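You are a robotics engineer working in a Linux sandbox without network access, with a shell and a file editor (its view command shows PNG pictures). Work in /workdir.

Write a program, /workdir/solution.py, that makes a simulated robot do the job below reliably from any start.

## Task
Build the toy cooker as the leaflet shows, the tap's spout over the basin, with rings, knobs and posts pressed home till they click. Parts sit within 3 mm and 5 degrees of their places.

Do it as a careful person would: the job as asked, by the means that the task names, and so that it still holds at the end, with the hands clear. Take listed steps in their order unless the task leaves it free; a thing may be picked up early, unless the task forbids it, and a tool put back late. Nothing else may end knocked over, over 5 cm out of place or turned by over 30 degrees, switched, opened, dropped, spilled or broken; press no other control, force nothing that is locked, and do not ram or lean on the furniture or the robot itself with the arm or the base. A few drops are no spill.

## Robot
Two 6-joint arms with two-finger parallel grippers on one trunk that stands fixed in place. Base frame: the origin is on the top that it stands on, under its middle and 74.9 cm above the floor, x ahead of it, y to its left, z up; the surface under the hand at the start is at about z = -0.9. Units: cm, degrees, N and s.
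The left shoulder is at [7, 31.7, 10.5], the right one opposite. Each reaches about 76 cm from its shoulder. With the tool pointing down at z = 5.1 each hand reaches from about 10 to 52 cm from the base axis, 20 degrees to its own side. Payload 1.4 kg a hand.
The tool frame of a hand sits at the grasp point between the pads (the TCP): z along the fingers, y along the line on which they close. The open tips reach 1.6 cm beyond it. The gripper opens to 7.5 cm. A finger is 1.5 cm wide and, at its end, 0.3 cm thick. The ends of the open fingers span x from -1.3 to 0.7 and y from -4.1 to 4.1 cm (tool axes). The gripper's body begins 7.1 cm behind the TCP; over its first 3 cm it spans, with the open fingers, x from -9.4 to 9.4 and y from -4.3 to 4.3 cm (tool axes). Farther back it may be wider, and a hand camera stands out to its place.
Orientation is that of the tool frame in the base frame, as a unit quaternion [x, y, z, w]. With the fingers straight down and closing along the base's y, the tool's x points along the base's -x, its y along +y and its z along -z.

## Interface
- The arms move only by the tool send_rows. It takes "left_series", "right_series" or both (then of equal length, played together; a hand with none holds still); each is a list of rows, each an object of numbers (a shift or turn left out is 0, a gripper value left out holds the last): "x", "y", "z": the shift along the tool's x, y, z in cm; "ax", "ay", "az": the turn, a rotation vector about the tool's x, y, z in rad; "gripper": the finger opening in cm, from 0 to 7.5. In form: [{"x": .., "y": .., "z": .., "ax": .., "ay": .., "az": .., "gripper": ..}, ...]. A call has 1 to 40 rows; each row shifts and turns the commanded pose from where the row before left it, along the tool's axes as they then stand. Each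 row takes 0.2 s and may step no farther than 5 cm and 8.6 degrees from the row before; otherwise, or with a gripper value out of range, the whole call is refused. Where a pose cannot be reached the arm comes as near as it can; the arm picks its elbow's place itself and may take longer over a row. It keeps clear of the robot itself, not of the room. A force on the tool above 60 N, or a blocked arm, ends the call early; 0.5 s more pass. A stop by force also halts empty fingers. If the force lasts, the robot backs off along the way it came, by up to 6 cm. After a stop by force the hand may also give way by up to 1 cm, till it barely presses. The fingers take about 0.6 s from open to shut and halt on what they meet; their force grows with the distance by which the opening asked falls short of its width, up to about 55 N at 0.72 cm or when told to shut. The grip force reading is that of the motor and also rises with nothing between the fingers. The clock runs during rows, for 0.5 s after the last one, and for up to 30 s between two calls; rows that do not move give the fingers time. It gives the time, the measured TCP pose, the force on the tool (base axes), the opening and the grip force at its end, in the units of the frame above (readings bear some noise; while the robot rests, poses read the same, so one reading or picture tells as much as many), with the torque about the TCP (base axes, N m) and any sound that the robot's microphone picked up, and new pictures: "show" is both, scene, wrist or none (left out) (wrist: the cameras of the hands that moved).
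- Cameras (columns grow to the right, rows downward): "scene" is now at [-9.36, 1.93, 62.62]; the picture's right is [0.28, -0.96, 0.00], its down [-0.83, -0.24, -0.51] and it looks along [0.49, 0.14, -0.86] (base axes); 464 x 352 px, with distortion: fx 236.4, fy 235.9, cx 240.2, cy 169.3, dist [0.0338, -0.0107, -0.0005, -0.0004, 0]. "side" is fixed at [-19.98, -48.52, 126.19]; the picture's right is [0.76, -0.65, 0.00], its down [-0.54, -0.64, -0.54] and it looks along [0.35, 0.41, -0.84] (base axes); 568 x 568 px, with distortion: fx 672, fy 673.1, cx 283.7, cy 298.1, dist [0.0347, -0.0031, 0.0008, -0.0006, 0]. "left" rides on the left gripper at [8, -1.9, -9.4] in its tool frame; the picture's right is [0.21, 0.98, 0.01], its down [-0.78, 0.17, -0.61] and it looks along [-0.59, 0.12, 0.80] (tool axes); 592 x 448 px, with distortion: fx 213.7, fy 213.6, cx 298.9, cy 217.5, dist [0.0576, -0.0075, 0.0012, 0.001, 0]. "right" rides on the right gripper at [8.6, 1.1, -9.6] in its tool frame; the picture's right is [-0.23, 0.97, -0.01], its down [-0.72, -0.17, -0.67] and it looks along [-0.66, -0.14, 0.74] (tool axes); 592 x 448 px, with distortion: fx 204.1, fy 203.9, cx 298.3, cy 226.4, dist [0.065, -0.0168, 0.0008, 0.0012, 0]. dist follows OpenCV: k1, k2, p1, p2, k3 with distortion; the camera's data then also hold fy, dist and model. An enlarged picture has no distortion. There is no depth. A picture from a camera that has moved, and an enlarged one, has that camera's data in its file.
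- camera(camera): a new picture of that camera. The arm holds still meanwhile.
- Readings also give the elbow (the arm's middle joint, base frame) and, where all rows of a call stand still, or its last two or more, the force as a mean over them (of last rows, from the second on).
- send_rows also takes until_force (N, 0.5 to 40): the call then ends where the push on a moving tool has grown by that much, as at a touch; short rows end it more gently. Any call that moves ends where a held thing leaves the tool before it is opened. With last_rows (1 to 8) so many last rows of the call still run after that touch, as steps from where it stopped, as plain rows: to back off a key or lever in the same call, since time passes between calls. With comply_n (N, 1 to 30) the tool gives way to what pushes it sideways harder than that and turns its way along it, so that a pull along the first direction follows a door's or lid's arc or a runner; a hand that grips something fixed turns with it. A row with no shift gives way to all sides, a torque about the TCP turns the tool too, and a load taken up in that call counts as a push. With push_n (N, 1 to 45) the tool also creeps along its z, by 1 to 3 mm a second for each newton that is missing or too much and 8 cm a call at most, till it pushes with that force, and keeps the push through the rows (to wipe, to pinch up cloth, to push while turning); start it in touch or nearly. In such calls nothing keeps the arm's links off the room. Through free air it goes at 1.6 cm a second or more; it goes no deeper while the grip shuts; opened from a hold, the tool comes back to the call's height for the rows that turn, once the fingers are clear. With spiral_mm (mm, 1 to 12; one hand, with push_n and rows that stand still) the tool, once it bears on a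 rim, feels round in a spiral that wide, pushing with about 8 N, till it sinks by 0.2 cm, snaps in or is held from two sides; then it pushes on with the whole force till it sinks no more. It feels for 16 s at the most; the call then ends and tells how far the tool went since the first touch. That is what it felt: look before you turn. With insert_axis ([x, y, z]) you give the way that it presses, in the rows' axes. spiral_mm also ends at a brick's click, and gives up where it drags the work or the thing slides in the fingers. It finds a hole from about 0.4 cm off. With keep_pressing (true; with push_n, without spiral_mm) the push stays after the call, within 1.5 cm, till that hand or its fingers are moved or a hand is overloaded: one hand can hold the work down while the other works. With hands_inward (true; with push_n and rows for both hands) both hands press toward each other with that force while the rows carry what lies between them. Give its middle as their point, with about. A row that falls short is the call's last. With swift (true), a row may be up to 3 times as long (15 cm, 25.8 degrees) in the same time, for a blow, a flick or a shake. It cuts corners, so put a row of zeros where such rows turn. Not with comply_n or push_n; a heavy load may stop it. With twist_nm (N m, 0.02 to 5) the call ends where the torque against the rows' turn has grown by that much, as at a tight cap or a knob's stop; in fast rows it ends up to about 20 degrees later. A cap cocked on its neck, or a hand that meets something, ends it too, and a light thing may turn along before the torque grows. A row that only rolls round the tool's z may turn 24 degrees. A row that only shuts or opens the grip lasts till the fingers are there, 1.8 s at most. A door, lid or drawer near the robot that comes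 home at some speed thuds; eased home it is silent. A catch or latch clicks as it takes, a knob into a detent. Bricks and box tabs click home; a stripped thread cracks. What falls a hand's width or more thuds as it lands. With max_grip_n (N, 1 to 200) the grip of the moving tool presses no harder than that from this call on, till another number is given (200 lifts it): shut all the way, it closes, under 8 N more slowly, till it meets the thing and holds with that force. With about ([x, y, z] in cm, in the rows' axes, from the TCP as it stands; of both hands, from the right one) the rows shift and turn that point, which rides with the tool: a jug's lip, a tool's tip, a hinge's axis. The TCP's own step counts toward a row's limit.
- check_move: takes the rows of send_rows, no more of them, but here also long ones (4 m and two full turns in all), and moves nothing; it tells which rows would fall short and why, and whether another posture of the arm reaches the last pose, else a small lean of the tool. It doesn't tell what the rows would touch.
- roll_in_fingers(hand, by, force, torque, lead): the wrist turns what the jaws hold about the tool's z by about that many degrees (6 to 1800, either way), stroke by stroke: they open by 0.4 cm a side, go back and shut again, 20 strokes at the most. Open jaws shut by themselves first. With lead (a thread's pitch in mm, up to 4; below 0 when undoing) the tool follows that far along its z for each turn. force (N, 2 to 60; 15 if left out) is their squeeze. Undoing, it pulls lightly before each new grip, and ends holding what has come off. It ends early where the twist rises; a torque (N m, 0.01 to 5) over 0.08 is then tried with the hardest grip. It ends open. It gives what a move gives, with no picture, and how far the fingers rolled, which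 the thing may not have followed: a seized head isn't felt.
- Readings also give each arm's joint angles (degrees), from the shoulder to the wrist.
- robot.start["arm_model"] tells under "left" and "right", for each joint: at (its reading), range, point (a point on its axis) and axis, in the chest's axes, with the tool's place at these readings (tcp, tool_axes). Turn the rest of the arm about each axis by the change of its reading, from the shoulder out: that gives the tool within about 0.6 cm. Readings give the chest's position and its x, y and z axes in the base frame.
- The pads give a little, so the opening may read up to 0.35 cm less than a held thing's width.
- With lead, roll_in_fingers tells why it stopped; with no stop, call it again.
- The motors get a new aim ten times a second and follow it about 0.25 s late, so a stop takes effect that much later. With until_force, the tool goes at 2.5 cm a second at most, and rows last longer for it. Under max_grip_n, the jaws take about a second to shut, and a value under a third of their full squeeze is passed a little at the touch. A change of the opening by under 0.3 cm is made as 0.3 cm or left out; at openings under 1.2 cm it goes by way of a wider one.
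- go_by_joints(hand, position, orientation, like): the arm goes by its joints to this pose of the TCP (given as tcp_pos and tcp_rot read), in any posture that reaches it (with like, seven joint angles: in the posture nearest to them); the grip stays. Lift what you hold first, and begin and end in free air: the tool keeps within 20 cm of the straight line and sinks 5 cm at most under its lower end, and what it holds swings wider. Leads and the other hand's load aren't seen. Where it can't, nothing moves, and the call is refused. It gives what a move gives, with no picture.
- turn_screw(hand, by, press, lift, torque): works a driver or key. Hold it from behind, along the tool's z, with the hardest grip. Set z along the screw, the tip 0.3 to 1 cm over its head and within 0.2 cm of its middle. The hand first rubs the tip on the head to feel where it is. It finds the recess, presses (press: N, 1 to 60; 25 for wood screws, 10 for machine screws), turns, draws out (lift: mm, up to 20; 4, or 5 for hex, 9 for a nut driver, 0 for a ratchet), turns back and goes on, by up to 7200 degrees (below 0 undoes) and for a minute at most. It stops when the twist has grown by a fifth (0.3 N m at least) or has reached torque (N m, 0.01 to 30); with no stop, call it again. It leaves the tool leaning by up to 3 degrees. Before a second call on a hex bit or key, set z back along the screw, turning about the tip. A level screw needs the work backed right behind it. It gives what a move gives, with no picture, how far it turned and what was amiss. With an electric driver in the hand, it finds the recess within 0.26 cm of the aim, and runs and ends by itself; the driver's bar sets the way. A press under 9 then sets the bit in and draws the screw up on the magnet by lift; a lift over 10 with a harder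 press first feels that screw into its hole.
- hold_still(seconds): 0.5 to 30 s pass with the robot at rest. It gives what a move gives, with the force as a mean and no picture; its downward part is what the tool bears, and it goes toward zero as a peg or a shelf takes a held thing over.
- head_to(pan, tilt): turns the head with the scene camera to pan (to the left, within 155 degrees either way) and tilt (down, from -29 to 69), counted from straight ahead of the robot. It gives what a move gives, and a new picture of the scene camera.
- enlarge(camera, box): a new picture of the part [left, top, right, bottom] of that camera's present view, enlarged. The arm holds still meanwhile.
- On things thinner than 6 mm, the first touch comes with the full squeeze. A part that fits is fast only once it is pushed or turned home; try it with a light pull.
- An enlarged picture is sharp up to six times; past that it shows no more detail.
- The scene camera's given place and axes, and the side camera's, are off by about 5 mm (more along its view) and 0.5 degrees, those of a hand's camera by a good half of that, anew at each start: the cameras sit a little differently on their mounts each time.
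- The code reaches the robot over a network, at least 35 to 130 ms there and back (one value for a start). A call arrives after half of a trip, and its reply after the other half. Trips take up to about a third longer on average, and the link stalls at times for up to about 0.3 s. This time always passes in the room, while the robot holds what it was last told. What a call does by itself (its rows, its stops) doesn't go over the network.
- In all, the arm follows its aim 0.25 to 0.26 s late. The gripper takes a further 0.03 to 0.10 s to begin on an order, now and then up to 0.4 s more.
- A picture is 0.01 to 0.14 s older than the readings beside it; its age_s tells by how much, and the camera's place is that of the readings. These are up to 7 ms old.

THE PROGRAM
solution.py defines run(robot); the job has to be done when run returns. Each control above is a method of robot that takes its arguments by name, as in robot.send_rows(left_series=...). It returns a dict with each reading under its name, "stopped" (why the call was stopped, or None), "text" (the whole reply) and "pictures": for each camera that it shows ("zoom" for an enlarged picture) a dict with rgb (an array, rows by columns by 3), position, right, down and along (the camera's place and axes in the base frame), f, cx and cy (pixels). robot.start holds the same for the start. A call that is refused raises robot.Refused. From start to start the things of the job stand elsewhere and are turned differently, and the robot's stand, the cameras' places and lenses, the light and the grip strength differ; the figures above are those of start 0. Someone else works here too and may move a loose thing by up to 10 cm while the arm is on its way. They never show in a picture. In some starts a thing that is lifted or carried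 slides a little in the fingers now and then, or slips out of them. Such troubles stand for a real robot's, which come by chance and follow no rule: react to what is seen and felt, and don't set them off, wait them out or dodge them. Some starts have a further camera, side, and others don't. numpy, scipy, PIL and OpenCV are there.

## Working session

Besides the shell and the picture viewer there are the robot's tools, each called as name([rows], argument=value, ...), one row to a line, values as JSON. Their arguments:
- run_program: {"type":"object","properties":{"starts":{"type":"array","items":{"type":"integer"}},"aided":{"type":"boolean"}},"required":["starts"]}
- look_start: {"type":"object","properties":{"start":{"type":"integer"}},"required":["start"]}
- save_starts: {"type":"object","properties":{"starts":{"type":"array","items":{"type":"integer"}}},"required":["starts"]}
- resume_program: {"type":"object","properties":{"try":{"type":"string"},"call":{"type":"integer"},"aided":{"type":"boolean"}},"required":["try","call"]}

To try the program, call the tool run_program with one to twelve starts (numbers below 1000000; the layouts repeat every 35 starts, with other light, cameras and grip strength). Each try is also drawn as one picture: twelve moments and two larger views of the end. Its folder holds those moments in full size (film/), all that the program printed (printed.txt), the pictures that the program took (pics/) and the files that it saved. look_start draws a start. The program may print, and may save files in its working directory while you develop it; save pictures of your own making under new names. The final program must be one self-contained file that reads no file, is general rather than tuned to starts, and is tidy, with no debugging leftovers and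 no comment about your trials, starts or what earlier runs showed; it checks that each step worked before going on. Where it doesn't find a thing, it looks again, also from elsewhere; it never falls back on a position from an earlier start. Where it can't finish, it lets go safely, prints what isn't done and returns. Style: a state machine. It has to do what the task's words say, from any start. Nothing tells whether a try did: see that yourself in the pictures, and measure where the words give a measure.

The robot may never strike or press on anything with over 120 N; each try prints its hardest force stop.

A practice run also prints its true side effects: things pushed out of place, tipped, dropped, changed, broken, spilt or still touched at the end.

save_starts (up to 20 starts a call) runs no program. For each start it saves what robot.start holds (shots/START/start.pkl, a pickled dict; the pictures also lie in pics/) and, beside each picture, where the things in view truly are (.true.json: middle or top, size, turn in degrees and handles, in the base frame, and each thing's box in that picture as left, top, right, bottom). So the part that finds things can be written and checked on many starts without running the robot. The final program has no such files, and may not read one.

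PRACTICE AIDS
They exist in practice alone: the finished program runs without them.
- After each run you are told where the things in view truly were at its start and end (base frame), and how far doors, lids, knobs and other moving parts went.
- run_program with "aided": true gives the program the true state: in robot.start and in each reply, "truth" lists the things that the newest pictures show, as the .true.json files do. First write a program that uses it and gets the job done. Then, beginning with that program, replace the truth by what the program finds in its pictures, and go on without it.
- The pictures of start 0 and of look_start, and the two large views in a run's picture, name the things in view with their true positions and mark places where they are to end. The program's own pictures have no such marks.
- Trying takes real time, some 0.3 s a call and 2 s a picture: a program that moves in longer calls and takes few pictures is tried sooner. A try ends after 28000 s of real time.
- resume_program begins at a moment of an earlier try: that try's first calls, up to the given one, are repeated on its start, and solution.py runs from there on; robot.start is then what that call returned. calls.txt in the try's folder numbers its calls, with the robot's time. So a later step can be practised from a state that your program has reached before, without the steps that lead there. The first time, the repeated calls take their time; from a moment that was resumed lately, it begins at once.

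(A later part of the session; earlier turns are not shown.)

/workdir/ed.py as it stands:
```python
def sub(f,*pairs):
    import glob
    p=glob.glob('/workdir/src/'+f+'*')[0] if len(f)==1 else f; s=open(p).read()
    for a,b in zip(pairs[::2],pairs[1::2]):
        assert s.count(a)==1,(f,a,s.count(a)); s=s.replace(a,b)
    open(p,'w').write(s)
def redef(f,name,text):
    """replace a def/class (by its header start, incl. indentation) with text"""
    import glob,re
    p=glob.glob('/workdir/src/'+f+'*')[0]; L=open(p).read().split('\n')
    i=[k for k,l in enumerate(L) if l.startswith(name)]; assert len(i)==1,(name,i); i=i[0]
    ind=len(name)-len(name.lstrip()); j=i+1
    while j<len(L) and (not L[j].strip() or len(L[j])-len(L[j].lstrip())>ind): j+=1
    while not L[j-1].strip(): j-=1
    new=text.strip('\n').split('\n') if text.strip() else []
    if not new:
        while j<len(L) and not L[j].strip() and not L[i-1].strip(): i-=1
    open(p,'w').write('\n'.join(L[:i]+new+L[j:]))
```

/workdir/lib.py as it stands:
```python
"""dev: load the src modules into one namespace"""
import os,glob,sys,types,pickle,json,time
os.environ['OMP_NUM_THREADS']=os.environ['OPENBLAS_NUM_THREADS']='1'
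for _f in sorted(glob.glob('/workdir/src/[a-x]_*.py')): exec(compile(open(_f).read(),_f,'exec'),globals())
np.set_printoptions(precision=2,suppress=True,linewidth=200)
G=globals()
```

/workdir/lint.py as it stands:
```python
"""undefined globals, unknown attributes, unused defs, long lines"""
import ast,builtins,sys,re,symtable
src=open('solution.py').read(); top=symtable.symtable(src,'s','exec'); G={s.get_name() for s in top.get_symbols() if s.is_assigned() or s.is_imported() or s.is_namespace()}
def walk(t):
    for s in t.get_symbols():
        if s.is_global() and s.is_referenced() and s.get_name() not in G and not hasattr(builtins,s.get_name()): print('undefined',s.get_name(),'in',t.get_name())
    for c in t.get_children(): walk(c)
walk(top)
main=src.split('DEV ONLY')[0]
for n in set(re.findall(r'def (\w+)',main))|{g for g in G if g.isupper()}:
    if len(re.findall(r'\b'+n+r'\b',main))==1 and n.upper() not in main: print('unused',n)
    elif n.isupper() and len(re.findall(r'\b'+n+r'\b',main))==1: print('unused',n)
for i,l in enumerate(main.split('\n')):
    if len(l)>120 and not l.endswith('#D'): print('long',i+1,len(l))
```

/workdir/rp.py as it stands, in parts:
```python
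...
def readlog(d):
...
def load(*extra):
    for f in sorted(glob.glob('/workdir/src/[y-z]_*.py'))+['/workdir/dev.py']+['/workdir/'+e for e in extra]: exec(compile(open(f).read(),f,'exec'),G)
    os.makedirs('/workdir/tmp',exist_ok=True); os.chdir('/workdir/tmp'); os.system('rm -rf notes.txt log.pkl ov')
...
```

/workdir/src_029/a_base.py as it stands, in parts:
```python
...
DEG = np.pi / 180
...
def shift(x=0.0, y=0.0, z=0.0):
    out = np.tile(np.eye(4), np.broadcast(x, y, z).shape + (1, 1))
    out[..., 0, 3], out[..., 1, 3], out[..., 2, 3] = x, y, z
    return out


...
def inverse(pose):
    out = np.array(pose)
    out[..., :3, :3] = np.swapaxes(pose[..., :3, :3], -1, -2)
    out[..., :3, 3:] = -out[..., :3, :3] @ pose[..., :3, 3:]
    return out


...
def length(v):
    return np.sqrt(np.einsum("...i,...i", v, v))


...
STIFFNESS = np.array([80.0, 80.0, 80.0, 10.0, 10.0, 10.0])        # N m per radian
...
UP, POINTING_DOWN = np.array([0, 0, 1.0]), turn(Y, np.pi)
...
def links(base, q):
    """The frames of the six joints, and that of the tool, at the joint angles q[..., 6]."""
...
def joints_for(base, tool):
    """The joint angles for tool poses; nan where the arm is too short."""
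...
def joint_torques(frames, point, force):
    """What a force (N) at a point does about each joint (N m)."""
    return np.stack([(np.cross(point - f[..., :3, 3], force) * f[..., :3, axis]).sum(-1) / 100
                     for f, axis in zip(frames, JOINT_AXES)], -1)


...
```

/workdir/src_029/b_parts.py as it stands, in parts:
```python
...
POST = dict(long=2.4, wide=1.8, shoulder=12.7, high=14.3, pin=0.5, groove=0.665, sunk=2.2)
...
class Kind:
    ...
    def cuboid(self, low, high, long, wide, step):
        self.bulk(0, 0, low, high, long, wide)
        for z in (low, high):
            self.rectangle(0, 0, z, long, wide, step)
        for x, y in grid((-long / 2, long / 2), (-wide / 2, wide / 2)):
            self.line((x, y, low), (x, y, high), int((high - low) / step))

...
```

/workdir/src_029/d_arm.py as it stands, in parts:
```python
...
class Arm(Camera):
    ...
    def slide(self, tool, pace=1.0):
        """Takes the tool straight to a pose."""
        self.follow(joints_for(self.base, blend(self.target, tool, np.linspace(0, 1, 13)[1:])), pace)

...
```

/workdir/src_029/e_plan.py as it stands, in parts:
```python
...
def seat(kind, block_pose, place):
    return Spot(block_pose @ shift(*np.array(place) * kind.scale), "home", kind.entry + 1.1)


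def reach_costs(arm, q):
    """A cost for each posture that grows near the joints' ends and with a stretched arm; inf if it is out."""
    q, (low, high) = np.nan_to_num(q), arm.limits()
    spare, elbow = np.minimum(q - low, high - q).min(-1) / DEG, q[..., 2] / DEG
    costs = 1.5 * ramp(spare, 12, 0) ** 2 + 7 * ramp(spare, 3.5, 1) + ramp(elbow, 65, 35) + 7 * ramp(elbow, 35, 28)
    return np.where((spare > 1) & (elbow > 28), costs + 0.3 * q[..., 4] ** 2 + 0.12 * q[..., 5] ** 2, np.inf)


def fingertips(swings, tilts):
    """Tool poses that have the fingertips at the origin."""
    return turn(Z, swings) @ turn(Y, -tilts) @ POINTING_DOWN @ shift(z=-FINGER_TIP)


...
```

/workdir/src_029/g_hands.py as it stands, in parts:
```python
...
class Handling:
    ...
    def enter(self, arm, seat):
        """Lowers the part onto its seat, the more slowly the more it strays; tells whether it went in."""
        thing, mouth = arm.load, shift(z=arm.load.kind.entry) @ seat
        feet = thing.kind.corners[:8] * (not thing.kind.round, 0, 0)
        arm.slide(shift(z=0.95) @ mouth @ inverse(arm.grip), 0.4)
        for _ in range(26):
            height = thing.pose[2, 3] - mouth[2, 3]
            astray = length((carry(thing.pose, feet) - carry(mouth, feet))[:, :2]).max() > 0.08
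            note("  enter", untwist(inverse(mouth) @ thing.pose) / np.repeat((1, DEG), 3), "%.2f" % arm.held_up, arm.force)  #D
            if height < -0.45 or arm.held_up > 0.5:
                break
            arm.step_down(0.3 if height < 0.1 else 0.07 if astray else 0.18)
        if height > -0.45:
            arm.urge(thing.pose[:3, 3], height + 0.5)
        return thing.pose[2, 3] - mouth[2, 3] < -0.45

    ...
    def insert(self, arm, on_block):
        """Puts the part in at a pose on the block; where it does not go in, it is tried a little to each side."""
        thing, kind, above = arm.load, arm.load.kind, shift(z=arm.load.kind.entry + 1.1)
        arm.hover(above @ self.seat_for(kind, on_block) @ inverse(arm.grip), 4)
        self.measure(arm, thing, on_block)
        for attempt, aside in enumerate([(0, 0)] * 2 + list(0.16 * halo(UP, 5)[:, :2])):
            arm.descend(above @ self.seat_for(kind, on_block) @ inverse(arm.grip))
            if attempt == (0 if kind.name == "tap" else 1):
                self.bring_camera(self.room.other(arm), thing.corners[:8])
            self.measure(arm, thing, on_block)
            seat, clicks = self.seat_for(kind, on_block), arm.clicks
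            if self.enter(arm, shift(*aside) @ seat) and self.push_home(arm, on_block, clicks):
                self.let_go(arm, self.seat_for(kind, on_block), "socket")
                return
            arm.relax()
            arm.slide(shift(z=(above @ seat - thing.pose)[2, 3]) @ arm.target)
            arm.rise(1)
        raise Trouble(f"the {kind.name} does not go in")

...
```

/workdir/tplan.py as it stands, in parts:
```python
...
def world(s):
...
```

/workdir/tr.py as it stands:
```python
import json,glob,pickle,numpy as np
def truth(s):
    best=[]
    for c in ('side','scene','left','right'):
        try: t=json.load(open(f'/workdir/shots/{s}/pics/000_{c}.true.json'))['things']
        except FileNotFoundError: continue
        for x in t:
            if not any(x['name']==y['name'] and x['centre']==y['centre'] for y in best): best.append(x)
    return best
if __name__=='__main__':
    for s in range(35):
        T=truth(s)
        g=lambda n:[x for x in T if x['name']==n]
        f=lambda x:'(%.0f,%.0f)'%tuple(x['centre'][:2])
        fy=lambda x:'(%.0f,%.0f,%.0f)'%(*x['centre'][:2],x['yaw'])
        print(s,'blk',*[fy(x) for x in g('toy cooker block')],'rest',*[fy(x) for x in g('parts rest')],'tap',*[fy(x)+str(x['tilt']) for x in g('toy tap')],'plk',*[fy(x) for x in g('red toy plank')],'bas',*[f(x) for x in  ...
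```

```bash
cd /workdir; cat src/b_parts.py | sed -n 1,75p | cut -c1-170; grep -n "def make_post" -A62 src/b_parts.py | cut -c1-170
```

```text
# ---------------------------------------------------------------- the parts

CHAMFER, CLICK_FORCE = 0.15, 48                         # the hardest push for a click, in N
BLOCK = dict(long=27.0, wide=17.0, high=6.5, body=6.1, basin=2.44, tap=1.2, post_long=2.46, post_wide=1.86)
BASIN = dict(high=2.6, rim=2.8, inner=2.15, body=2.39, sunk=1.8, foot=0.28)
TAP = dict(tenon=1.14, sunk=1.6, collar=1.7, neck=0.72, column=0.66, high=4.8, arm=3.99, out=3.3, pipe=0.43,
           nozzle=2.62, bend=0.62)
RING = dict(high=1.5, radius=2.7, first=0.645, pitch=0.342, fillet=0.07)
KNOB = dict(high=2.0, radius=1.4, dot=0.5, fillet=0.46)
POST = dict(long=2.4, wide=1.8, shoulder=12.7, high=14.3, pin=0.5, groove=0.665, sunk=2.2)
BOARD = dict(long=22.1, thick=0.6, high=10.4, bevel=0.07)
PLANK = dict(long=27.0, wide=4.0, high=1.6, hole=0.62)
REST = dict(long=25.0, wide=9.0, high=2.2, floor=0.6, post_x=8.5, post_y=-2.2, board_y=2.4, play=0.24)
LEAFLET = dict(long=42.0, deep=19.3, high=26.5)

# The leaflet's steps in their order: the kind of part, and its place from the middle of the block's top.
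STEPS = (("basin", (7.0, -0.6, -BASIN["sunk"])),
         ("tap", (7.0, 4.0, 0)),
         ("ring", (-8.8, 0.3, 0)), ("ring", (-2.0, 0.3, 0)),
         ("red knob", (-8.8, -6.0, 0)), ("red knob", (-2.0, -6.0, 0)), ("blue knob", (7.0, -6.0, 0)),
         ("post", (-11.8, 6.9, -POST["sunk"])), ("post", (11.8, 6.9, -POST["sunk"])),
         ("board", (0, 6.9, 0)),
         ("plank", (0, 6.9, POST["shoulder"] - POST["sunk"])))
BASIN_STEP, TAP_STEP = STEPS[:2]


class Kind:
    """What all parts of one kind share: the outline that cameras see, the bulk, and the ways to hold them.

    The methods take the lengths of the nominal toy and store them multiplied by its scale.
    """

    def __init__(self, name, colour, scale, folds=1, entry=0.0, drop=0.0, clicks=False, squeeze=200):
        self.name, self.colour, self.scale, self.clicks = name, colour, scale, clicks
        self.entry = entry * scale                      # how far the part goes in from the first touch
        self.drop = drop * scale                        # how far above its seat it may be let go
        self.squeeze = squeeze                          # the hardest grip that it gets, in N
        self.round = folds > 4
        self.contrast = 0.7 if name == "tap" else 1     # it mirrors the table, and so shows less of its outline
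        self.twins = turn(Z, np.arange(folds) * 2 * np.pi / folds)
        self.marks, self.tubes, self.boxes, self.solids = [], [], [], []
        self.grasps, self.settles, self.widths, self.costs, self.lies = [], [], [], [], []
        self.skirt = np.zeros((0, 3))                   # points beside a large thing that do not have its colour

    def line(self, a, b, count):
        a, b = np.array(a) * self.scale, np.array(b) * self.scale
        self.marks += [(a + (b - a) * (i + 1) / (count + 1), unit(b - a)) for i in range(count)]

    def rectangle(self, x, y, z, long, wide, step):
        for k in (-0.5, 0.5):
            self.line((x - long / 2, y + k * wide, z), (x + long / 2, y + k * wide, z), int(long / step))
            self.line((x + k * long, y - wide / 2, z), (x + k * long, y + wide / 2, z), int(wide / step))

    def circle(self, x, y, z, radius, count):
        for a in np.arange(count) * 2 * np.pi / count:
            c, s = np.cos(a), np.sin(a)
            self.marks.append((np.array([x + radius * c, y + radius * s, z]) * self.scale, np.array([-s, c, 0])))

    def tube(self, a, b, radius, count):
        self.tubes.append((np.array(a) * self.scale, np.array(b) * self.scale, radius * self.scale, count))

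    def bulk(self, x, y, low, high, long, wide, sides=4):
        """An upright prism, with that many sides, that hides things and must not be run into."""
        middle, half = np.array([[x, y, (low + high) / 2], [long / 2, wide / 2, (high - low) / 2]]) * self.scale
        self.boxes.append((middle, half))
        self.solids.append(prism(middle, half, sides))

    def cuboid(self, low, high, long, wide, step):
        self.bulk(0, 0, low, high, long, wide)
        for z in (low, high):
            self.rectangle(0, 0, z, long, wide, step)
        for x, y in grid((-long / 2, long / 2), (-wide / 2, wide / 2)):
            self.line((x, y, low), (x, y, high), int((high - low) / step))
256:def make_post(scale):
257-    d, kind = POST, Kind("post", "wood", scale, 2, POST["sunk"], clicks=True)
258-    kind.cuboid(CHAMFER, d["shoulder"], d["long"], d["wide"], 0.35)
259-    kind.rectangle(0, 0, 0, d["long"] - 2 * CHAMFER, d["wide"] - 2 * CHAMFER, 0.5)
260-    for x, y in grid((-d["long"] / 2, d["long"] / 2), (-d["groove"] / 2, d["groove"] / 2)):
261-        kind.line((x, y, d["sunk"]), (x, y, d["shoulder"]), 20)
262-        kind.line((x, y, d["sunk"]), (x, 0, d["sunk"]), 3)
263-    kind.cylinder(d["shoulder"], d["high"] - CHAMFER, d["pin"], 3)
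264-    kind.circle(0, 0, d["high"], d["pin"] - CHAMFER, 10)
265-    for swing, tilt, z in grid((0, 90), (0, 10, 20, 30, 40, 48, 56, 66, 74, 82, -20, -35, -45), (11.3, 9.3, 7)):
266-        kind.grasp((0, 0, z), swing, tilt, 1.3 if abs(tilt) < 42 else 0.4, d["long"] if swing else d["wide"],
267-                   (tilt / 35) ** 2 + swing / 120 + (0.4 if z > 11 else 0))
268-    return kind.finish(turn(X, np.pi / 2), ON_ITS_SIDE)
269-
270-
271-def make_board(scale):
272-    d, kind = BOARD, Kind("board", "teal", scale, 2, POST["shoulder"] - POST["sunk"], 1.5)
273-    kind.cuboid(0, d["high"] - d["bevel"] / 2, d["long"] - d["bevel"], d["thick"] - d["bevel"], 0.55)
274-    for x, tilt, deep in grid(np.arange(-4, 5) * 2.4, (20, 27, 34, 41, 48, 55, 62, -25, -35, -45), (1.0, 2.0, 3.0)):
275-        kind.grasp((x, 0, d["high"] - deep), 0, tilt, 1.2, d["thick"], (tilt / 45) ** 2 + (x / 6) ** 2 + 0.6 / deep,
276-                   skew=turn(X, 3.5 * DEG) if abs(x) < 5 and 30 < tilt < 50 else None)
277-    return kind.finish(turn(X, np.pi / 2))
278-
279-
280-def make_plank(scale):
281-    d, kind = PLANK, Kind("plank", "red", scale, 2, POST["high"] - POST["shoulder"])
282-    kind.cuboid(0, d["high"], d["long"], d["wide"], 0.5)
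283-    for name, (x, _, _) in STEPS:
284-        if name == "post":
285-            kind.circle(x, 0, d["high"], d["hole"], 14)
286-    for x, tilt in grid((-7, -3.5, 0, 3.5), (0, 10, 17, 24, 31, 38, 45, -15, -25, -34)):
287-        tip, cost = (0.3 + 0.7 * abs(np.sin(tilt * DEG))) / scale, (tilt / 30) ** 2 + (x / 4) ** 2
288-        kind.grasp((x, 0, tip), 0, tilt, 0, d["wide"], cost)
289-        kind.grasp((x, 0, tip + 0.4), 0, tilt, 0, d["wide"], cost + 1, skew=turn(X, 7 * DEG))
290-    return kind.finish(UPRIGHT)
291-
292-
293-def make_rest(scale):
294-    d, kind = REST, Kind("rest", "grey", scale)
295-    kind.cuboid(0, d["high"], d["long"], d["wide"], 0.7)
296-    kind.rectangle(0, d["post_y"], d["high"], 1.25, 1.25, 0.3)
297-    for x in -d["post_x"], d["post_x"]:
298-        kind.rectangle(x, d["post_y"], d["high"], POST["long"] + d["play"], POST["wide"] + d["play"], 0.33)
299-    return kind.finish(UPRIGHT)
300-
301-
302-def make_leaflet(scale):
303-    """A card folded to a roof whose ridge runs along x; the printed side faces -y."""
304-    d, kind = LEAFLET, Kind("leaflet", "grey", scale)
305-    for x, z in grid((-0.5, 0.5), (0, 1)):
306-        foot, ridge = (x * d["long"], -d["deep"] / 2, 0), (x * d["long"], 0, d["high"])
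307-        kind.line(foot, ridge, 12)
308-        kind.line((0, *(ridge if z else foot)[1:]), ridge if z else foot, 16)
309-    for low in np.arange(8) / 8:
310-        kind.bulk(0, 0, low * d["high"], (low + 1 / 8) * d["high"], d["long"], (1 - low) * d["deep"])
311-    kind.finish(UPRIGHT)
312-    face = scale * np.array([[d["long"], 0, 0], [0, d["deep"] / 2, d["high"]], [0, -d["deep"] / 2, 0]])
313-    kind.skin = grid(np.linspace(-0.46, 0.46, 10), (0.04, 0.15, 0.3, 0.5), [1]) @ face
314-    kind.skin = np.vstack([kind.skin, kind.skin * (0.8, 1, 0)])         # the card also hides the table under it
315-    kind.skirt = np.vstack([grid(np.linspace(-0.5, 0.5, 10), [-0.07], [1]),
316-                            grid((-0.55, 0.55), (0.03, 0.15, 0.3), [1])]) @ face
317-    kind.solids = []
318-    return kind
```

```bash
cd /workdir && for d in runs/029_* runs/022_*; do n=$(grep -n "CHOSE board" $d/notes.txt | head -1 | cut -d: -f1); [ -n "$n" ] && echo "${d:5} $(sed -n "$n,\$p" $d/notes.txt | grep "  enter" | head -1 | cut -c1-110)"; done
```

```text
029_start115 [637 99]   enter [-0.41  0.14  1.54  0.32  0.01  0.35] 0.60 [ 0.9 -0.6  5.6]
029_start119 [768 128]   enter [-0.12  0.05  0.83  0.44  0.1   0.18] -0.14 [ 0.5 -1.4 -0.1]
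029_start59 [795 115]   enter [-0.11 -0.03  0.76 -0.56  0.71 -0.04] -0.19 [ 1.6 -1.   0.8]
029_start60 [685 80]   enter [-0.2  -0.14  0.65 -0.38  0.89 -0.07] -0.27 [ 0.3 -1.4 -0.2]
029_start62 [680 72]   enter [-0.15  0.02  0.79  0.33  0.8  -0.15] -0.16 [-0.3 -1.1  0.1]
029_start63 [720 110]   enter [-0.14 -0.03  0.59  0.42  0.81 -0.16] -0.43 [ 0.4 -0.6  0.6]
029_start64 [797 163]   enter [-0.26 -0.04  0.49 -0.14  1.11 -0.01] -0.42 [ 5.8 -1.6  3.2]
029_start66 [653 96]   enter [-0.24  0.02  0.81  0.34  0.74  0.05] -0.14 [ 0.4 -1.7  1.2]
029_start67 [709 77]   enter [-0.05 -0.05  0.72 -0.58  0.    0.4 ] -0.23 [-0.2 -0.7 -2.3]
029_start88 [806 108]   enter [-0.27  0.03  0.6   0.24  0.83 -0.18] -0.31 [ 4.3 -2.4  2.7]
029_start91 [616 75]   enter [-0.06 -0.03  0.82  0.42  0.32 -0.02] -0.13 [-1.2  2.5 -3.8]
029_start92 [682 75]   enter [-0.27  0.13  0.54 -0.64  1.02  0.27] -0.37 [ 1.4 -1.1  0.6]
022_start52 [676 81]   enter [-0.27  0.01  0.72 -0.2   0.75  0.12] -0.23 [ 2.3 -0.2  2.2]
022_start54 [918 152]   enter [-0.19  0.01  0.74  0.06  0.71  0.2 ] -0.21 [1.9 0.7 1.5]
022_start55 [807 109]   enter [-0.28  0.2   0.83  0.64  0.77  0.02] -0.08 [ 0.   0.5 -1. ]
022_start58 [778 104]   enter [-0.19  0.08  0.69  0.65  0.51  0.08] -0.24 [ 0.2 -1.7  0.8]
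022_start72 [800 124]   enter [-0.27 -0.04  0.68  0.32  0.59 -0.23] -0.26 [-0.8  0.2 -1.8]
022_start74 [829 123]   enter [-0.13 -0.19  0.79 -0.04  0.69 -0.08] -0.16 [-0.1 -0.9 -1.2]
022_start86 [874 89]   enter [-0.19  0.07  0.8   0.39  0.93  0.24] -0.15 [ 1.  -0.3  1.3]
```

```bash
cd /workdir; grep -n "headroom" src/*.py; ./py <<'E'
from ed import *
sub('b','''        self.squeeze = squeeze ''','''        self.headroom = 1.1                             # how far above the first touch it is free of everything
        self.squeeze = squeeze ''')
sub('b','''    kind.cuboid(0, d["high"] - d["bevel"] / 2,''','''    kind.headroom = (POST["high"] - POST["shoulder"]) * scale + 0.7      # it has to pass between the posts' pins
    kind.cuboid(0, d["high"] - d["bevel"] / 2,''')
sub('e','"home", kind.entry + 1.1)','"home", kind.entry + max(kind.headroom - 0.6, 1.1))')
sub('g','shift(z=arm.load.kind.entry + 1.1)','shift(z=arm.load.kind.entry + arm.load.kind.headroom)',
 '''        arm.slide(shift(z=0.95) @ mouth @ inverse(arm.grip), 0.4)
        for _ in range(26):''','''        arm.slide(shift(z=thing.kind.headroom - 0.15) @ mouth @ inverse(arm.grip), 0.4)
        for _ in range(45):''',
 '        if height > -0.45:\n            arm.urge','        if -0.45 < height < 0.3:\n            arm.urge')
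E
python3 lint.py; grep -n "headroom" src/*.py | cut -c1-150
n=$(grep -n "TROUBLE the board does not go" runs/029_start115/notes.txt | head -1 | cut -d: -f1); sed -n "$n,\$p" runs/029_start115/notes.txt | grep -v "  enter\|==" | head -52 | cut -c1-150
```

```text
undefined STOP in snapshot
undefined RESUME in run
undefined PATCH in run
src/b_parts.py:39:        self.headroom = 1.1                             # how far above the first touch it is free of everything
src/b_parts.py:274:    kind.headroom = (POST["high"] - POST["shoulder"]) * scale + 0.7      # it has to pass between the posts' pins
src/e_plan.py:195:    return Spot(block_pose @ shift(*np.array(place) * kind.scale), "home", kind.entry + max(kind.headroom - 0.6, 1.1))
src/g_hands.py:234:        arm.slide(shift(z=thing.kind.headroom - 0.15) @ mouth @ inverse(arm.grip), 0.4)
src/g_hands.py:263:        thing, kind, above = arm.load, arm.load.kind, shift(z=arm.load.kind.entry + arm.load.kind.headroom)
[787 107] TROUBLE the board does not go in
[807 108] measure q 0.82 0.71 n 119 245 blk [ 0.08 -0.03  0.08 -0.04 -0.04  0.14] part [-0.11  0.05 -0.08  1.1   2.15 -0.01]
[811 108] measure q 0.83 0.73 n 116 230 blk [-0.05  0.   -0.03 -0.01  0.03 -0.03] part [-0.02  0.01  0.01  0.03  0.03 -0.07]
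[816 108]   lower [-0.02 -0.03 10.44  0.02  0.17  0.15] -0.61 [ 0.7 -0.3 -0.8]
[817 108]   lower [ 0.02 -0.03  9.53  0.01 -0.11  0.18] -0.73 [ 0.9 -0.7  0.2]
[818 108]   lower [-0.01 -0.04  8.69 -0.06  0.15  0.13] -0.76 [ 1.3 -0.6 -0.5]
[819 108]   lower [-0.02 -0.09  7.77 -0.08  0.25 -0.13] -0.87 [ 2.  -1.1 -0.9]
[820 108]   lower [-0.05 -0.02  7.04 -0.05 -0.12  0.02] -0.82 [ 1.4 -0.1  0.7]
[821 108]   lower [ 0.   -0.02  6.46 -0.02 -0.27  0.18] -0.61 [ 0.  -0.1  0.7]
[822 108]   lower [ 0.01 -0.02  5.52 -0.06 -0.02  0.18] -0.74 [0.9 0.  0. ]
[823 108]   lower [ 0.02 -0.03  4.66 -0.08 -0.02  0.17] -0.80 [ 0.9  0.5 -0.1]
[824 108]   lower [-0.02 -0.01  3.87  0.05 -0.08  0.07] -0.79 [-1.6 -0.3 -4.2]
[825 108]   lower [-0.11 -0.04  3.03  0.09  0.03  0.05] -0.82 [1.7 0.5 0.9]
[826 108]   lower [-0.12 -0.07  2.33  0.03  0.11 -0.02] -0.72 [2.  0.7 0.4]
[827 108]   lower [-0.02 -0.    1.63  0.21 -0.05  0.18] -0.68 [ 0.8  0.9 -0.1]
[828 108]   lower [-0.07 -0.01  1.19  0.19  0.05  0.19] -0.81 [ 0.3  1.5 -1.4]
[833 109] measure q 0.75 0.73 n 114 146 blk [ 0.18  0.07 -0.15  0.03  0.06 -0.21] part [-0.18  0.16 -0.03  0.93  2.42  1.41]
[843 110] measure q 0.80 0.73 n 206 341 blk [-0.19  0.02  0.05 -0.01  0.01  0.14] part [ 0.21 -0.16 -0.06 -0.87 -2.3  -1.46]
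[848 110]   lower [ 0.04 -0.08 10.48  0.06 -0.02  0.14] -0.81 [-0.1  0.1 -0.4]
[849 110]   lower [ 0.06 -0.06  9.62 -0.02  0.06 -0.03] -0.86 [1.2 0.4 0.6]
[850 110]   lower [-0.02 -0.07  8.85 -0.01  0.06 -0.02] -0.83 [ 0.4 -0.3  0.3]
[851 110]   lower [-0.02 -0.05  8.1  -0.    0.06 -0.  ] -0.79 [ 0.7 -0.5 -0.5]
[852 110]   lower [-0.02 -0.05  7.21  0.01  0.08 -0.01] -0.87 [ 0.3 -0.1 -1. ]
[853 110]   lower [ 0.   -0.06  6.41 -0.01  0.22  0.08] -0.86 [ 1.6 -0.8  0.4]
[854 110]   lower [ 0.   -0.08  5.62  0.01 -0.2   0.05] -0.87 [ 0.7 -0.4 -0.2]
[855 110]   lower [ 0.   -0.06  4.84  0.03 -0.19  0.08] -0.85 [ 1.1 -0.3 -0.3]
[856 110]   lower [ 0.01 -0.04  4.03 -0.01 -0.19  0.07] -0.86 [ 1.8 -0.5  2.7]
[857 110]   lower [-0.03 -0.04  3.26  0.05 -0.18  0.1 ] -0.83 [0.7 0.1 0.7]
[858 110]   lower [ 0.01 -0.09  2.62  0.07 -0.07 -0.01] -0.66 [-0.2 -0.2 -0.9]
[859 110]   lower [ 0.03 -0.05  1.83  0.08  0.09  0.08] -0.65 [-1.  -0.3 -0.1]
[860 110]   lower [-0.01 -0.07  1.55  0.06  0.2   0.04] -0.63 [-0.3 -0.6  0.5]
[866 111] measure q 0.75 0.71 n 148 198 blk [ 0.1  -0.05 -0.04 -0.   -0.   -0.01] part [ 0.1  -0.1   0.13 -0.42 -1.04 -0.74]
[873 112] measure q 0.79 0.59 n 108 222 blk [ 0.07 -0.08  0.01  0.1   0.09  0.12] part [-0.08 -0.39  0.31 -0.89  1.22  0.53]
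[873 112] measure q 0.78 0.75 n 109 179 blk [0.2  0.06 0.01 0.1  0.13 0.65] part [ 0.04 -0.22  0.47  0.64 -0.74  0.29]
[873 112] SEATED board 0.25 0.46 1.1 False
[889 112]   push 8 [-4.4  2.3  3.8] [0.02, -0.03, 0.05] 0 3.9
[890 112]   push 14 [ 0.6 -0.3 15.9] [-0.06, -0.03, 0.03] 0 8.9
[891 112]   push 20 [-1.4  0.1 19.5] [0.02, -0.05, -0.01] 0 10.1
[897 113] measure q 0.69 0.74 n 89 264 blk [-0.03  0.01  0.09 -0.06  0.04 -0.87] part [ 0.12  0.08 -0.07  0.12  1.17 -0.17]
[897 113] SEATED board 0.13 0.31 0.9 False
[910 113]   push 8 [ 0.  -0.5  9.3] [0.03, 0.02, 0.01] 0 5.8
[911 113]   push 14 [ 0.3  0.8 14.8] [0.02, 0.01, -0.01] 0 7.4
[912 113]   push 20 [-0.6 -0.4 17.8] [-0.05, -0.03, 0.02] 0 9.4
[918 114] measure q 0.70 0.71 n 87 271 blk [-0.05 -0.03  0.03 -0.03  0.03  0.01] part [-0.04 -0.01 -0.01 -0.11 -0.05 -0.13]
[918 114] SEATED board 0.11 0.26 0.7 False
[918 114] TROUBLE the board does not sit right
[928 114] CHOSE board 4.9 left 114 home tilt 34
[933 115] locate board q 0.73 c 0.72 [-0.14  0.07 -0.01 -0.13  0.11  0.08] ['0.78', '0.73']
[939 115] locate board q 0.69 c 0.72 [ 0.01 -0.03  0.01  0.14 -0.03  0.02] ['0.80', '0.69']
[940 115] at grasp [ 0.07  0.01 -0.02  0.24  0.11 -0.04]
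[941 115] width 0.59 0.63 [ 0.02  0.08 -0.02 -0.02 -0.09 -0.01]
[947 116] measure q 0.83 0.73 n 163 256 blk [ 0.16 -0.13  0.05 -0.04 -0.05  0.28] part [-0.02 -0.05 -0.12  0.1  -0.49  0.04]
```

```bash
cd /workdir && cat > tseat.py <<'E'
"""tseat.py RUN kind: measured seat errors against the truth"""
from pa import *
import re
names={'basin':'toy sink basin','tap':'toy tap','board':'tiled back board','plank':'red toy plank'}
kind=sys.argv[2]
for d in sorted(glob.glob('/workdir/runs/%s*'%sys.argv[1])):
    L=readlog(d); out=[]
    def tr(c,n):
        for i in range(min(c,len(L)-1),-1,-1):
            for t in L[i][2].get('truth') or []:
                if t['name']==n: return t
    for l in open(d+'/notes.txt'):
        if 'SEATED '+kind in l:
            c=int(l[1:].split()[0]); t=tr(c,names[kind]); b=tr(c,'toy cooker block'); s=tr(0,'toy cooker block')['size'][0]/27
            nom={'board':5.2,'plank':11.3,'basin':-.5,'tap':1.6}[kind]; top=b['foot_top_z'][0]+6.5*s
            out.append('%s true %.2f'%(l.split()[5],t['centre'][2]-top-nom*s))
    print(d[-8:],' | '.join(out))
E
python3 tseat.py 029 board; python3 tseat.py 029 plank | tr '\n' ';'
```

```text
start115 0.46 true 0.05 | 0.31 true 0.05 | 0.26 true 0.05 | 0.07 true 0.05
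start119 0.08 true -0.02
_start59 -0.10 true 0.05
_start60 -0.07 true -0.04
_start62 0.22 true 0.00 | 0.07 true 0.00
_start63 0.33 true 0.05 | 0.11 true 0.05
_start64 0.05 true 0.00
_start66 -0.35 true -0.02
_start67 0.15 true -0.05
_start88 0.27 true 0.01 | 0.12 true 0.01
_start91 0.27 true 0.04 | 0.02 true 0.04
_start92 -0.02 true -0.05
start115 -0.09 true 0.01;start119 -0.09 true 0.03;_start59 -0.08 true -0.01;_start60 -0.03 true -0.00;_start62 -0.08 true -0.04;_start63 -0.08 true 0.05;_start64 0.01 true 0.00;_start66 -0.14 true 0.03;_start67 -0.02 true 0.03;_start88 -0.09 true -0.05;_start91 0.00 true 0.02;_start92 -0.05 true -0.03;
```

```bash
cd /workdir && n=$(grep -n "CHOSE post" runs/029_start64/notes.txt | tail -1 | cut -d: -f1); sed -n "$n,\$p" runs/029_start64/notes.txt | grep -v "  enter\|==\|locate\|measure" | head -42 | cut -c1-130; echo; python3 - <<'E'
import glob,re,collections
out=collections.defaultdict(list)
for d in sorted(glob.glob('/workdir/runs/029*')+glob.glob('/workdir/runs/022*')):
    k=None;last=0;pend=False
    for l in open(d+'/notes.txt'):
        if 'CHOSE' in l: k=l.split('CHOSE ')[1][:4]; last=0
        if pend: 
            out[k].append(int(float(l.split('push')[1].split()[0])) if '  push' in l else 0); pend=False
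        if 'HEARD' in l: pend=True
for k,v in out.items(): print(k,sorted(collections.Counter(v).items()))
E
```

```text
[670 155] CHOSE post 2.7 left 15 home tilt 48
[683 156] at grasp [ 0.03 -0.02 -0.03  0.26  0.14  0.06]
[684 156] width 1.71 1.80 [ 0.13 -0.02  0.08 -0.1   0.36  0.19]
[688 156] rest stays 0.81 213 [ 0.06  0.04 -0.05 -0.02 -0.02 -0.05]
[706 158]   lower [ 0.02 -0.09  1.62 -0.01 -0.12 -0.15] -0.21 [ 2.3 -1.  -0.2]
[707 158]   lower [-0.01 -0.05  0.7  -0.02  0.04 -0.  ] -0.32 [ 1.3 -1.3  0.3]
[708 158]   lower [ 0.   -0.05  0.09 -0.06  0.02  0.08] -0.23 [1.5 0.  1.3]
[709 158]   lower [ 0.02 -0.08  0.1  -0.06 -0.23 -0.01] 0.07 [ 3.8 -1.   5.6]
[710 158]   lower [ 0.01 -0.04  0.07  0.01 -0.2   0.  ] 0.34 [ 1.6 -0.6  3.2]
[711 158]   lower [ 0.02 -0.01  0.05  0.08 -0.36  0.05] 0.62 [-0.6  0.2  4.2]
[712 158]   lower [ 0.01 -0.    0.02  0.07 -0.25  0.07] 0.89 [-8.4  3.6 -1.2]
[713 158]   lower [-0.01 -0.02  0.03  0.04 -0.21  0.1 ] 1.20 [1.1 0.7 5.1]
[714 158]   lower [ 0.11  0.01  0.01  0.09 -0.46  0.1 ] 1.48 [0.3 0.1 6.8]
[715 158]   push 6 [-4.4  2.9  2.1] [0.16, 0.24, -0.02] 0 2.3
[716 158]   push 12 [ 0.9 -0.9 12.3] [0.01, 0.11, 0.01] 0 12.1
[717 158]   push 18 [-1.6  1.  18.1] [-0.01, 0.05, 0.01] 0 17.1
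[727 159] SEATED post 0.04 0.06 0.4 False
[738 159]   push 6 [ 0.5 -0.6  2.9] [0.02, -0.03, 0.01] 0 2.6
[739 159]   push 12 [ 0.7 -0.5 10.9] [-0.04, -0.09, -0.01] 0 11.6
[740 159]   push 18 [ 2.6 -1.4 16.7] [-0.04, -0.16, 0.04] 0 19.0
[746 159] SEATED post 0.03 -0.03 0.3 False
[757 160]   push 6 [-1.3  0.2  9.8] [-0.02, -0.09, -0.01] 0 12.8
[758 160]   push 12 [-1.2  0.3 11.5] [-0.05, -0.12, -0.01] 0 15.6
[759 160] HEARD snap
[759 160]   push 18 [ 3.9 -3.1  2.7] [-0.03, -0.12, 0.0] 1 23.1
[765 160] SEATED post 0.03 -0.03 0.3 True
[770 160] confirm rest 0.66
[771 160]   review tap 0.59 0.75
[771 160]   review basin 0.75 0.78
[771 161] CHOSE board 1.3 left 120 home tilt 34
[783 161] at grasp [-0.07 -0.02  0.01 -0.29 -0.22  0.  ]
[784 161] width 0.52 0.60 [-0.05  0.01  0.05 -0.14 -0.24  0.5 ]
[788 162] rest stays 0.84 233 [-0.04  0.06 -0.    0.   -0.04 -0.16]
[806 163]   lower [-0.09 -0.03  9.96  0.08 -0.17  0.1 ] -0.19 [ 2.6 -0.4  1. ]
[807 163]   lower [-0.09 -0.05  8.9  -0.05  0.4  -0.04] -0.43 [ 5.7 -3.2  2.9]
[808 163]   lower [-0.11  0.    7.96 -0.04  0.29 -0.09] -0.57 [ 2.3 -1.7  1.8]
[809 163]   lower [-0.1   0.02  7.25 -0.02  0.06  0.06] -0.49 [ 6.4 -3.2  3.1]
[810 163]   lower [-0.09  0.01  6.41 -0.08 -0.08  0.19] -0.53 [ 1.3 -0.1  0.4]
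[811 163]   lower [-0.04 -0.05  5.58  0.04 -0.05  0.05] -0.56 [2.1 0.5 0.1]
[812 163]   lower [-0.08 -0.    4.7   0.09  0.12  0.07] -0.64 [ 1.4 -0.8  0.9]
[813 163]   lower [-0.06  0.02  3.97  0.14 -0.01  0.08] -0.57 [ 2.  -1.  -0.1]
[814 163]   lower [-0.08  0.    3.25  0.26 -0.33  0.15] -0.51 [-3.3  3.4 -3.7]

ring [(0, 25), (6, 2), (12, 13), (18, 4)]
red  [(0, 17), (6, 2), (12, 16), (18, 7)]
blue [(0, 8), (6, 1), (12, 8), (18, 4)]
post [(0, 5), (12, 6), (18, 12), (24, 6), (30, 8), (36, 3)]
```

```bash
cd /workdir && sed -n 100,157p src/a_base.py | cut -c1-150; python3 - <<'E'
import glob,re
for d in sorted(glob.glob('/workdir/runs/029*')+glob.glob('/workdir/runs/022*')+glob.glob('/workdir/runs/018*')):
    k=None;out=[]
    for l in open(d+'/notes.txt'):
        if 'CHOSE' in l:
            k=l.split('CHOSE ')[1][:4]
            if k=='post': out.append([l.split()[-1],'-'])
        if k=='post' and '  push' in l:
            v=re.findall(r'-?\d+\.?\d*',l.split('push')[1]); out[-1]=[out[-1][0],out[-1][-1],'%s:%s/%s'%(v[0],v[3],v[-1])]
    if out: print(d[-11:],' | '.join(' '.join(o) for o in out))
E
grep -h "blocked" runs/*/notes.txt | cut -c1-160 | head -5
```

```text
def grid(*axes):
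    return np.array(list(itertools.product(*axes)), float)


CUBE = grid((-1, 1), (-1, 1), (-1, 1))


# ---------------------------------------------------------------- the robot's build

ARM_BASES = {"left": (6.0, 30.0, 10.5), "right": (6.0, -30.0, 10.5)}
SHOULDER_OUT, UPPER_ARM, FOREARM, WRIST_LINK = 2.0, 26.4, (24.5, 6.0), 7.4
WRIST_TO_TOOL = turn(Y, np.pi / 2) @ shift(4.4, 0, 16.63)
JOINT_AXES = (Z, Y, Y, Y, Z, X)
JOINT_LOW = np.array([-148, -88, 2, -88, -88, -118]) * DEG
JOINT_HIGH = np.array([148, 118, 175, 88, 88, 118]) * DEG
STIFFNESS = np.array([80.0, 80.0, 80.0, 10.0, 10.0, 10.0])        # N m per radian
SAG = np.array([0.0, 0.04, 0.08, 0.3, 0.9, 0.0]) * DEG            # bending that the readings miss, per N m
BACKLASH = np.array([0.1, 0.0, 0.0, 0.0, 0.02, 0.04]) * DEG
STOWED = np.array([0, -45, 110, -25, 0, 0]) * DEG
REACHING_ACROSS = {"left": np.array([-50, 15, 60, -25, 0, 0]) * DEG, "right": np.array([50, 15, 60, -25, 0, 0]) * DEG}
FINGER_TIP, WIDEST, NUDGE_OPENING = 1.6, 7.5, 2.0
ROBOT_TONE = (0.03, -0.085, 0)                                    # its grey in the room's usual light
UP, POINTING_DOWN = np.array([0, 0, 1.0]), turn(Y, np.pi)
NECK, NECK_TO_EYE = (-16.0, 0.0, 69.4), shift(9.37, 0, 2.51) @ turn(Y, np.pi / 2) @ turn(Z, -np.pi / 2)


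def links(base, q):
    """The frames of the six joints, and that of the tool, at the joint angles q[..., 6]."""
    steps = (base, shift(SHOULDER_OUT), shift(z=UPPER_ARM) @ turn(Y, -np.pi / 2),
             shift(FOREARM[0], 0, FOREARM[1]), shift(WRIST_LINK), np.eye(4))
    frames = [np.eye(4)]
    for i, (step, axis) in enumerate(zip(steps, JOINT_AXES)):
        frames.append(frames[-1] @ step @ turn(axis, q[..., i]))
    return frames[1:] + [frames[-1] @ WRIST_TO_TOOL]


def tool_at(base, q):
    return links(base, q)[-1]


def joints_for(base, tool):
    """The joint angles for tool poses; nan where the arm is too short."""
    wrist = inverse(base) @ tool @ inverse(WRIST_TO_TOOL)
    place = wrist[..., :3, 3]
    swing = np.arctan2(place[..., 1], place[..., 0])
    axes = turn(Z, -swing) @ wrist
    pitch = np.arctan2(-axes[..., 2, 0], axes[..., 0, 0])
    out = np.hypot(place[..., 0], place[..., 1]) - SHOULDER_OUT - WRIST_LINK * np.cos(pitch)
    up = place[..., 2] + WRIST_LINK * np.sin(pitch)
    forearm = np.hypot(*FOREARM)
    cosine = (out ** 2 + up ** 2 - UPPER_ARM ** 2 - forearm ** 2) / (2 * UPPER_ARM * forearm)
    bend = np.arccos(np.where(abs(cosine) <= 1, cosine, np.nan))
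    shoulder = np.arctan2(out, up) - np.arctan2(forearm * np.sin(bend), UPPER_ARM + forearm * cosine)
    elbow = bend + np.arctan2(FOREARM[1], FOREARM[0])
    nod = (pitch - shoulder - elbow + 1.5 * np.pi) % (2 * np.pi) - np.pi
    return np.stack([swing, shoulder, elbow, nod, np.arcsin(np.clip(axes[..., 1, 0], -1, 1)),
                     np.arctan2(-axes[..., 1, 2], axes[..., 1, 1])], -1)

018_start38 20 - | 30 -
018_start40 20 12:13.8/4.5 18:13.9/5.4
018_start44 20 - | 20 12:12.9/5.8 18:17.1/7.0
018_start45 20 30:28.6/13.3 36:32.3/15.2 | 30 24:22.5/17.5 30:27.8/22.2
018_start48 20 18:16.9/8.6 24:21.4/11.5 | 40 12:13./3.1 18:14.8/6.9
018_start51 10 - | 10 - | 20 - | 20 - | 20 - | 10 - | 20 - | 30 -
022_start52 10 24:22.8/7.2 30:28.2/9.0 | 20 30:27.8/8.9 36:28.7/11.0
022_start54 20 18:15.4/7.2 24:22.9/10.2 | 20 18:18.9/10.6 24:22.7/12.5
022_start55 20 12:10.7/3.4 18:15.9/5.9 | 20 12:12.4/3.8 18:12.5/5.0
022_start58 30 6:3.7/3.2 12:11.5/5.5 | 20 12:10.7/3.4 18:15.9/6.6
022_start72 10 - | 20 12:9.5/3.8 18:15.9/8.0
022_start74 20 12:11.5/3.9 18:16.3/5.7 | 20 24:22.1/11.6 30:29.5/15.1
022_start84 20 24:22.1/9.7 30:27.9/13.2 | 20 30:27./11.8 36:34.6/15.3
022_start86 20 - | 20 6:9.1/3.3 12:9.3/3.6
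29_start115 20 12:12.4/5.6 18:14.7/7.0 | 30 12:11.7/8.3 18:17.3/10.9
29_start119 20 - | 20 6:7.1/2.7 12:8.9/4.4
029_start59 20 18:18.4/5.2 24:20.7/7.5 | 30 12:11.2/10.5 18:17.4/15.6
029_start60 10 - | 30 6:3.4/1.7 12:12.7/5.0
029_start62 30 24:24.5/19.1 30:30.5/22.5 | 20 30:29.6/10.8 36:36.1/12.6
029_start63 20 24:22.7/8.8 30:28.6/9.6 | 30 24:22.8/12.5 30:27.4/17.6
029_start64 20 12:11.5/5.8 18:19.1/7.6 | 48 12:11.5/15.6 18:2.7/23.1
029_start66 20 6:3.8/3.1 12:15.3/5.4 | 20 -
029_start67 30 18:18.3/10.8 24:18.6/14.2 | 20 12:12.2/8.4 18:17.4/11.8
029_start88 30 18:16.7/9.4 24:22.3/15.1 | 20 18:18.5/4.3 24:19.9/5.6
029_start91 20 24:23./10.3 30:29.6/12.4 | 20 24:22.3/11.4 30:32./13.2
029_start92 10 12:13.1/2.3 18:16.7/2.5 | 30 6:3.3/3.4 12:10.5/8.9
[421 47] STOPPED stopped in row 8 (left hand): the arm was blocked; the commanded pose is now the measured one
[421 47] TROUBLE the left arm was stopped: stopped in row 8 (left hand): the arm was blocked; the commanded pose is now the measured one
[209 37] STOPPED stopped in row 11 (right hand): the arm was blocked; the commanded pose is now the measured one
[209 37] TROUBLE the right arm was stopped: stopped in row 11 (right hand): the arm was blocked; the commanded pose is now the measured one
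```

```bash
cd /workdir && ./py <<'E'
from tplan import *
room,K,sc=world(12); arm=room.arms[0]
def soft(tools,pt):
    q=joints_for(arm.base,tools); ok=np.isfinite(reach_costs(arm,q))&np.isfinite(reach_costs(arm,joints_for(arm.base,shift(z=1.5)@tools)))
    q=np.nan_to_num(q); s=length(joint_torques(links(arm.base,q),pt,-UP)/STIFFNESS)/DEG
    return np.where(ok,s,np.inf)
tl=np.arange(-10,66,2.)*DEG
for r in range(16,66,3):
    o=[]
    for h in (17.3,20.2):
        pt=np.array([6+r,30,h]); s=soft(shift(*pt)@fingertips(0*tl,tl),pt); o.append('top%.0f %4.0fN t%2.0f'%(h,22/s.min(),tl[s.argmin()]/DEG))
    for h in (12.5,14.5):
        pt=np.array([6+r,30,h]); s=soft(shift(*pt)@fingertips(0*tl,tl)@shift(z=1.3),pt); o.append('grip%.0f %4.0fN t%2.0f'%(h,22/s.min(),tl[s.argmin()]/DEG))
    pt=np.array([6+r,30,8.]); s=soft(shift(*pt)@fingertips(0*tl,tl),pt); o.append('knob %4.0fN t%2.0f'%(22/s.min(),tl[s.argmin()]/DEG))
    print(r,' | '.join(o))
E
```

```text
16 top17   93N t14 | top20   57N t22 | grip12  107N t10 | grip14  108N t10 | knob  106N t 8
19 top17  104N t10 | top20   71N t18 | grip12  101N t10 | grip14  102N t10 | knob  101N t 8
22 top17   97N t 8 | top20   77N t16 | grip12   96N t10 | grip14   96N t10 | knob   96N t 8
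25 top17   92N t 8 | top20   74N t16 | grip12   90N t10 | grip14   90N t10 | knob   90N t 8
28 top17   86N t 8 | top20   71N t16 | grip12   85N t10 | grip14   85N t10 | knob   85N t 8
31 top17   81N t10 | top20   68N t16 | grip12   80N t10 | grip14   80N t10 | knob   80N t 8
34 top17   74N t12 | top20   60N t18 | grip12   76N t10 | grip14   76N t10 | knob   75N t 8
37 top17   67N t14 | top20   53N t20 | grip12   71N t10 | grip14   72N t10 | knob   71N t 8
40 top17   60N t16 | top20   47N t22 | grip12   68N t10 | grip14   68N t10 | knob   67N t 8
43 top17   50N t20 | top20   43N t24 | grip12   64N t10 | grip14   61N t14 | knob   64N t 8
46 top17   42N t24 | top20   36N t28 | grip12   58N t14 | grip14   53N t18 | knob   61N t10
49 top17   36N t28 | top20   32N t32 | grip12   48N t20 | grip14   42N t24 | knob   52N t16
52 top17   29N t34 | top20   27N t38 | grip12   39N t26 | grip14   34N t30 | knob   42N t22
55 top17   25N t40 | top20   23N t44 | grip12   32N t32 | grip14   29N t36 | knob   34N t28
58 top17   23N t44 | top20   21N t48 | grip12   27N t38 | grip14   25N t42 | knob   28N t34
61 top17   20N t50 | top20   19N t54 | grip12   23N t46 | grip14   22N t48 | knob   24N t40
64 top17   18N t56 | top20   17N t60 | grip12   20N t52 | grip14   20N t54 | knob   21N t46
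```

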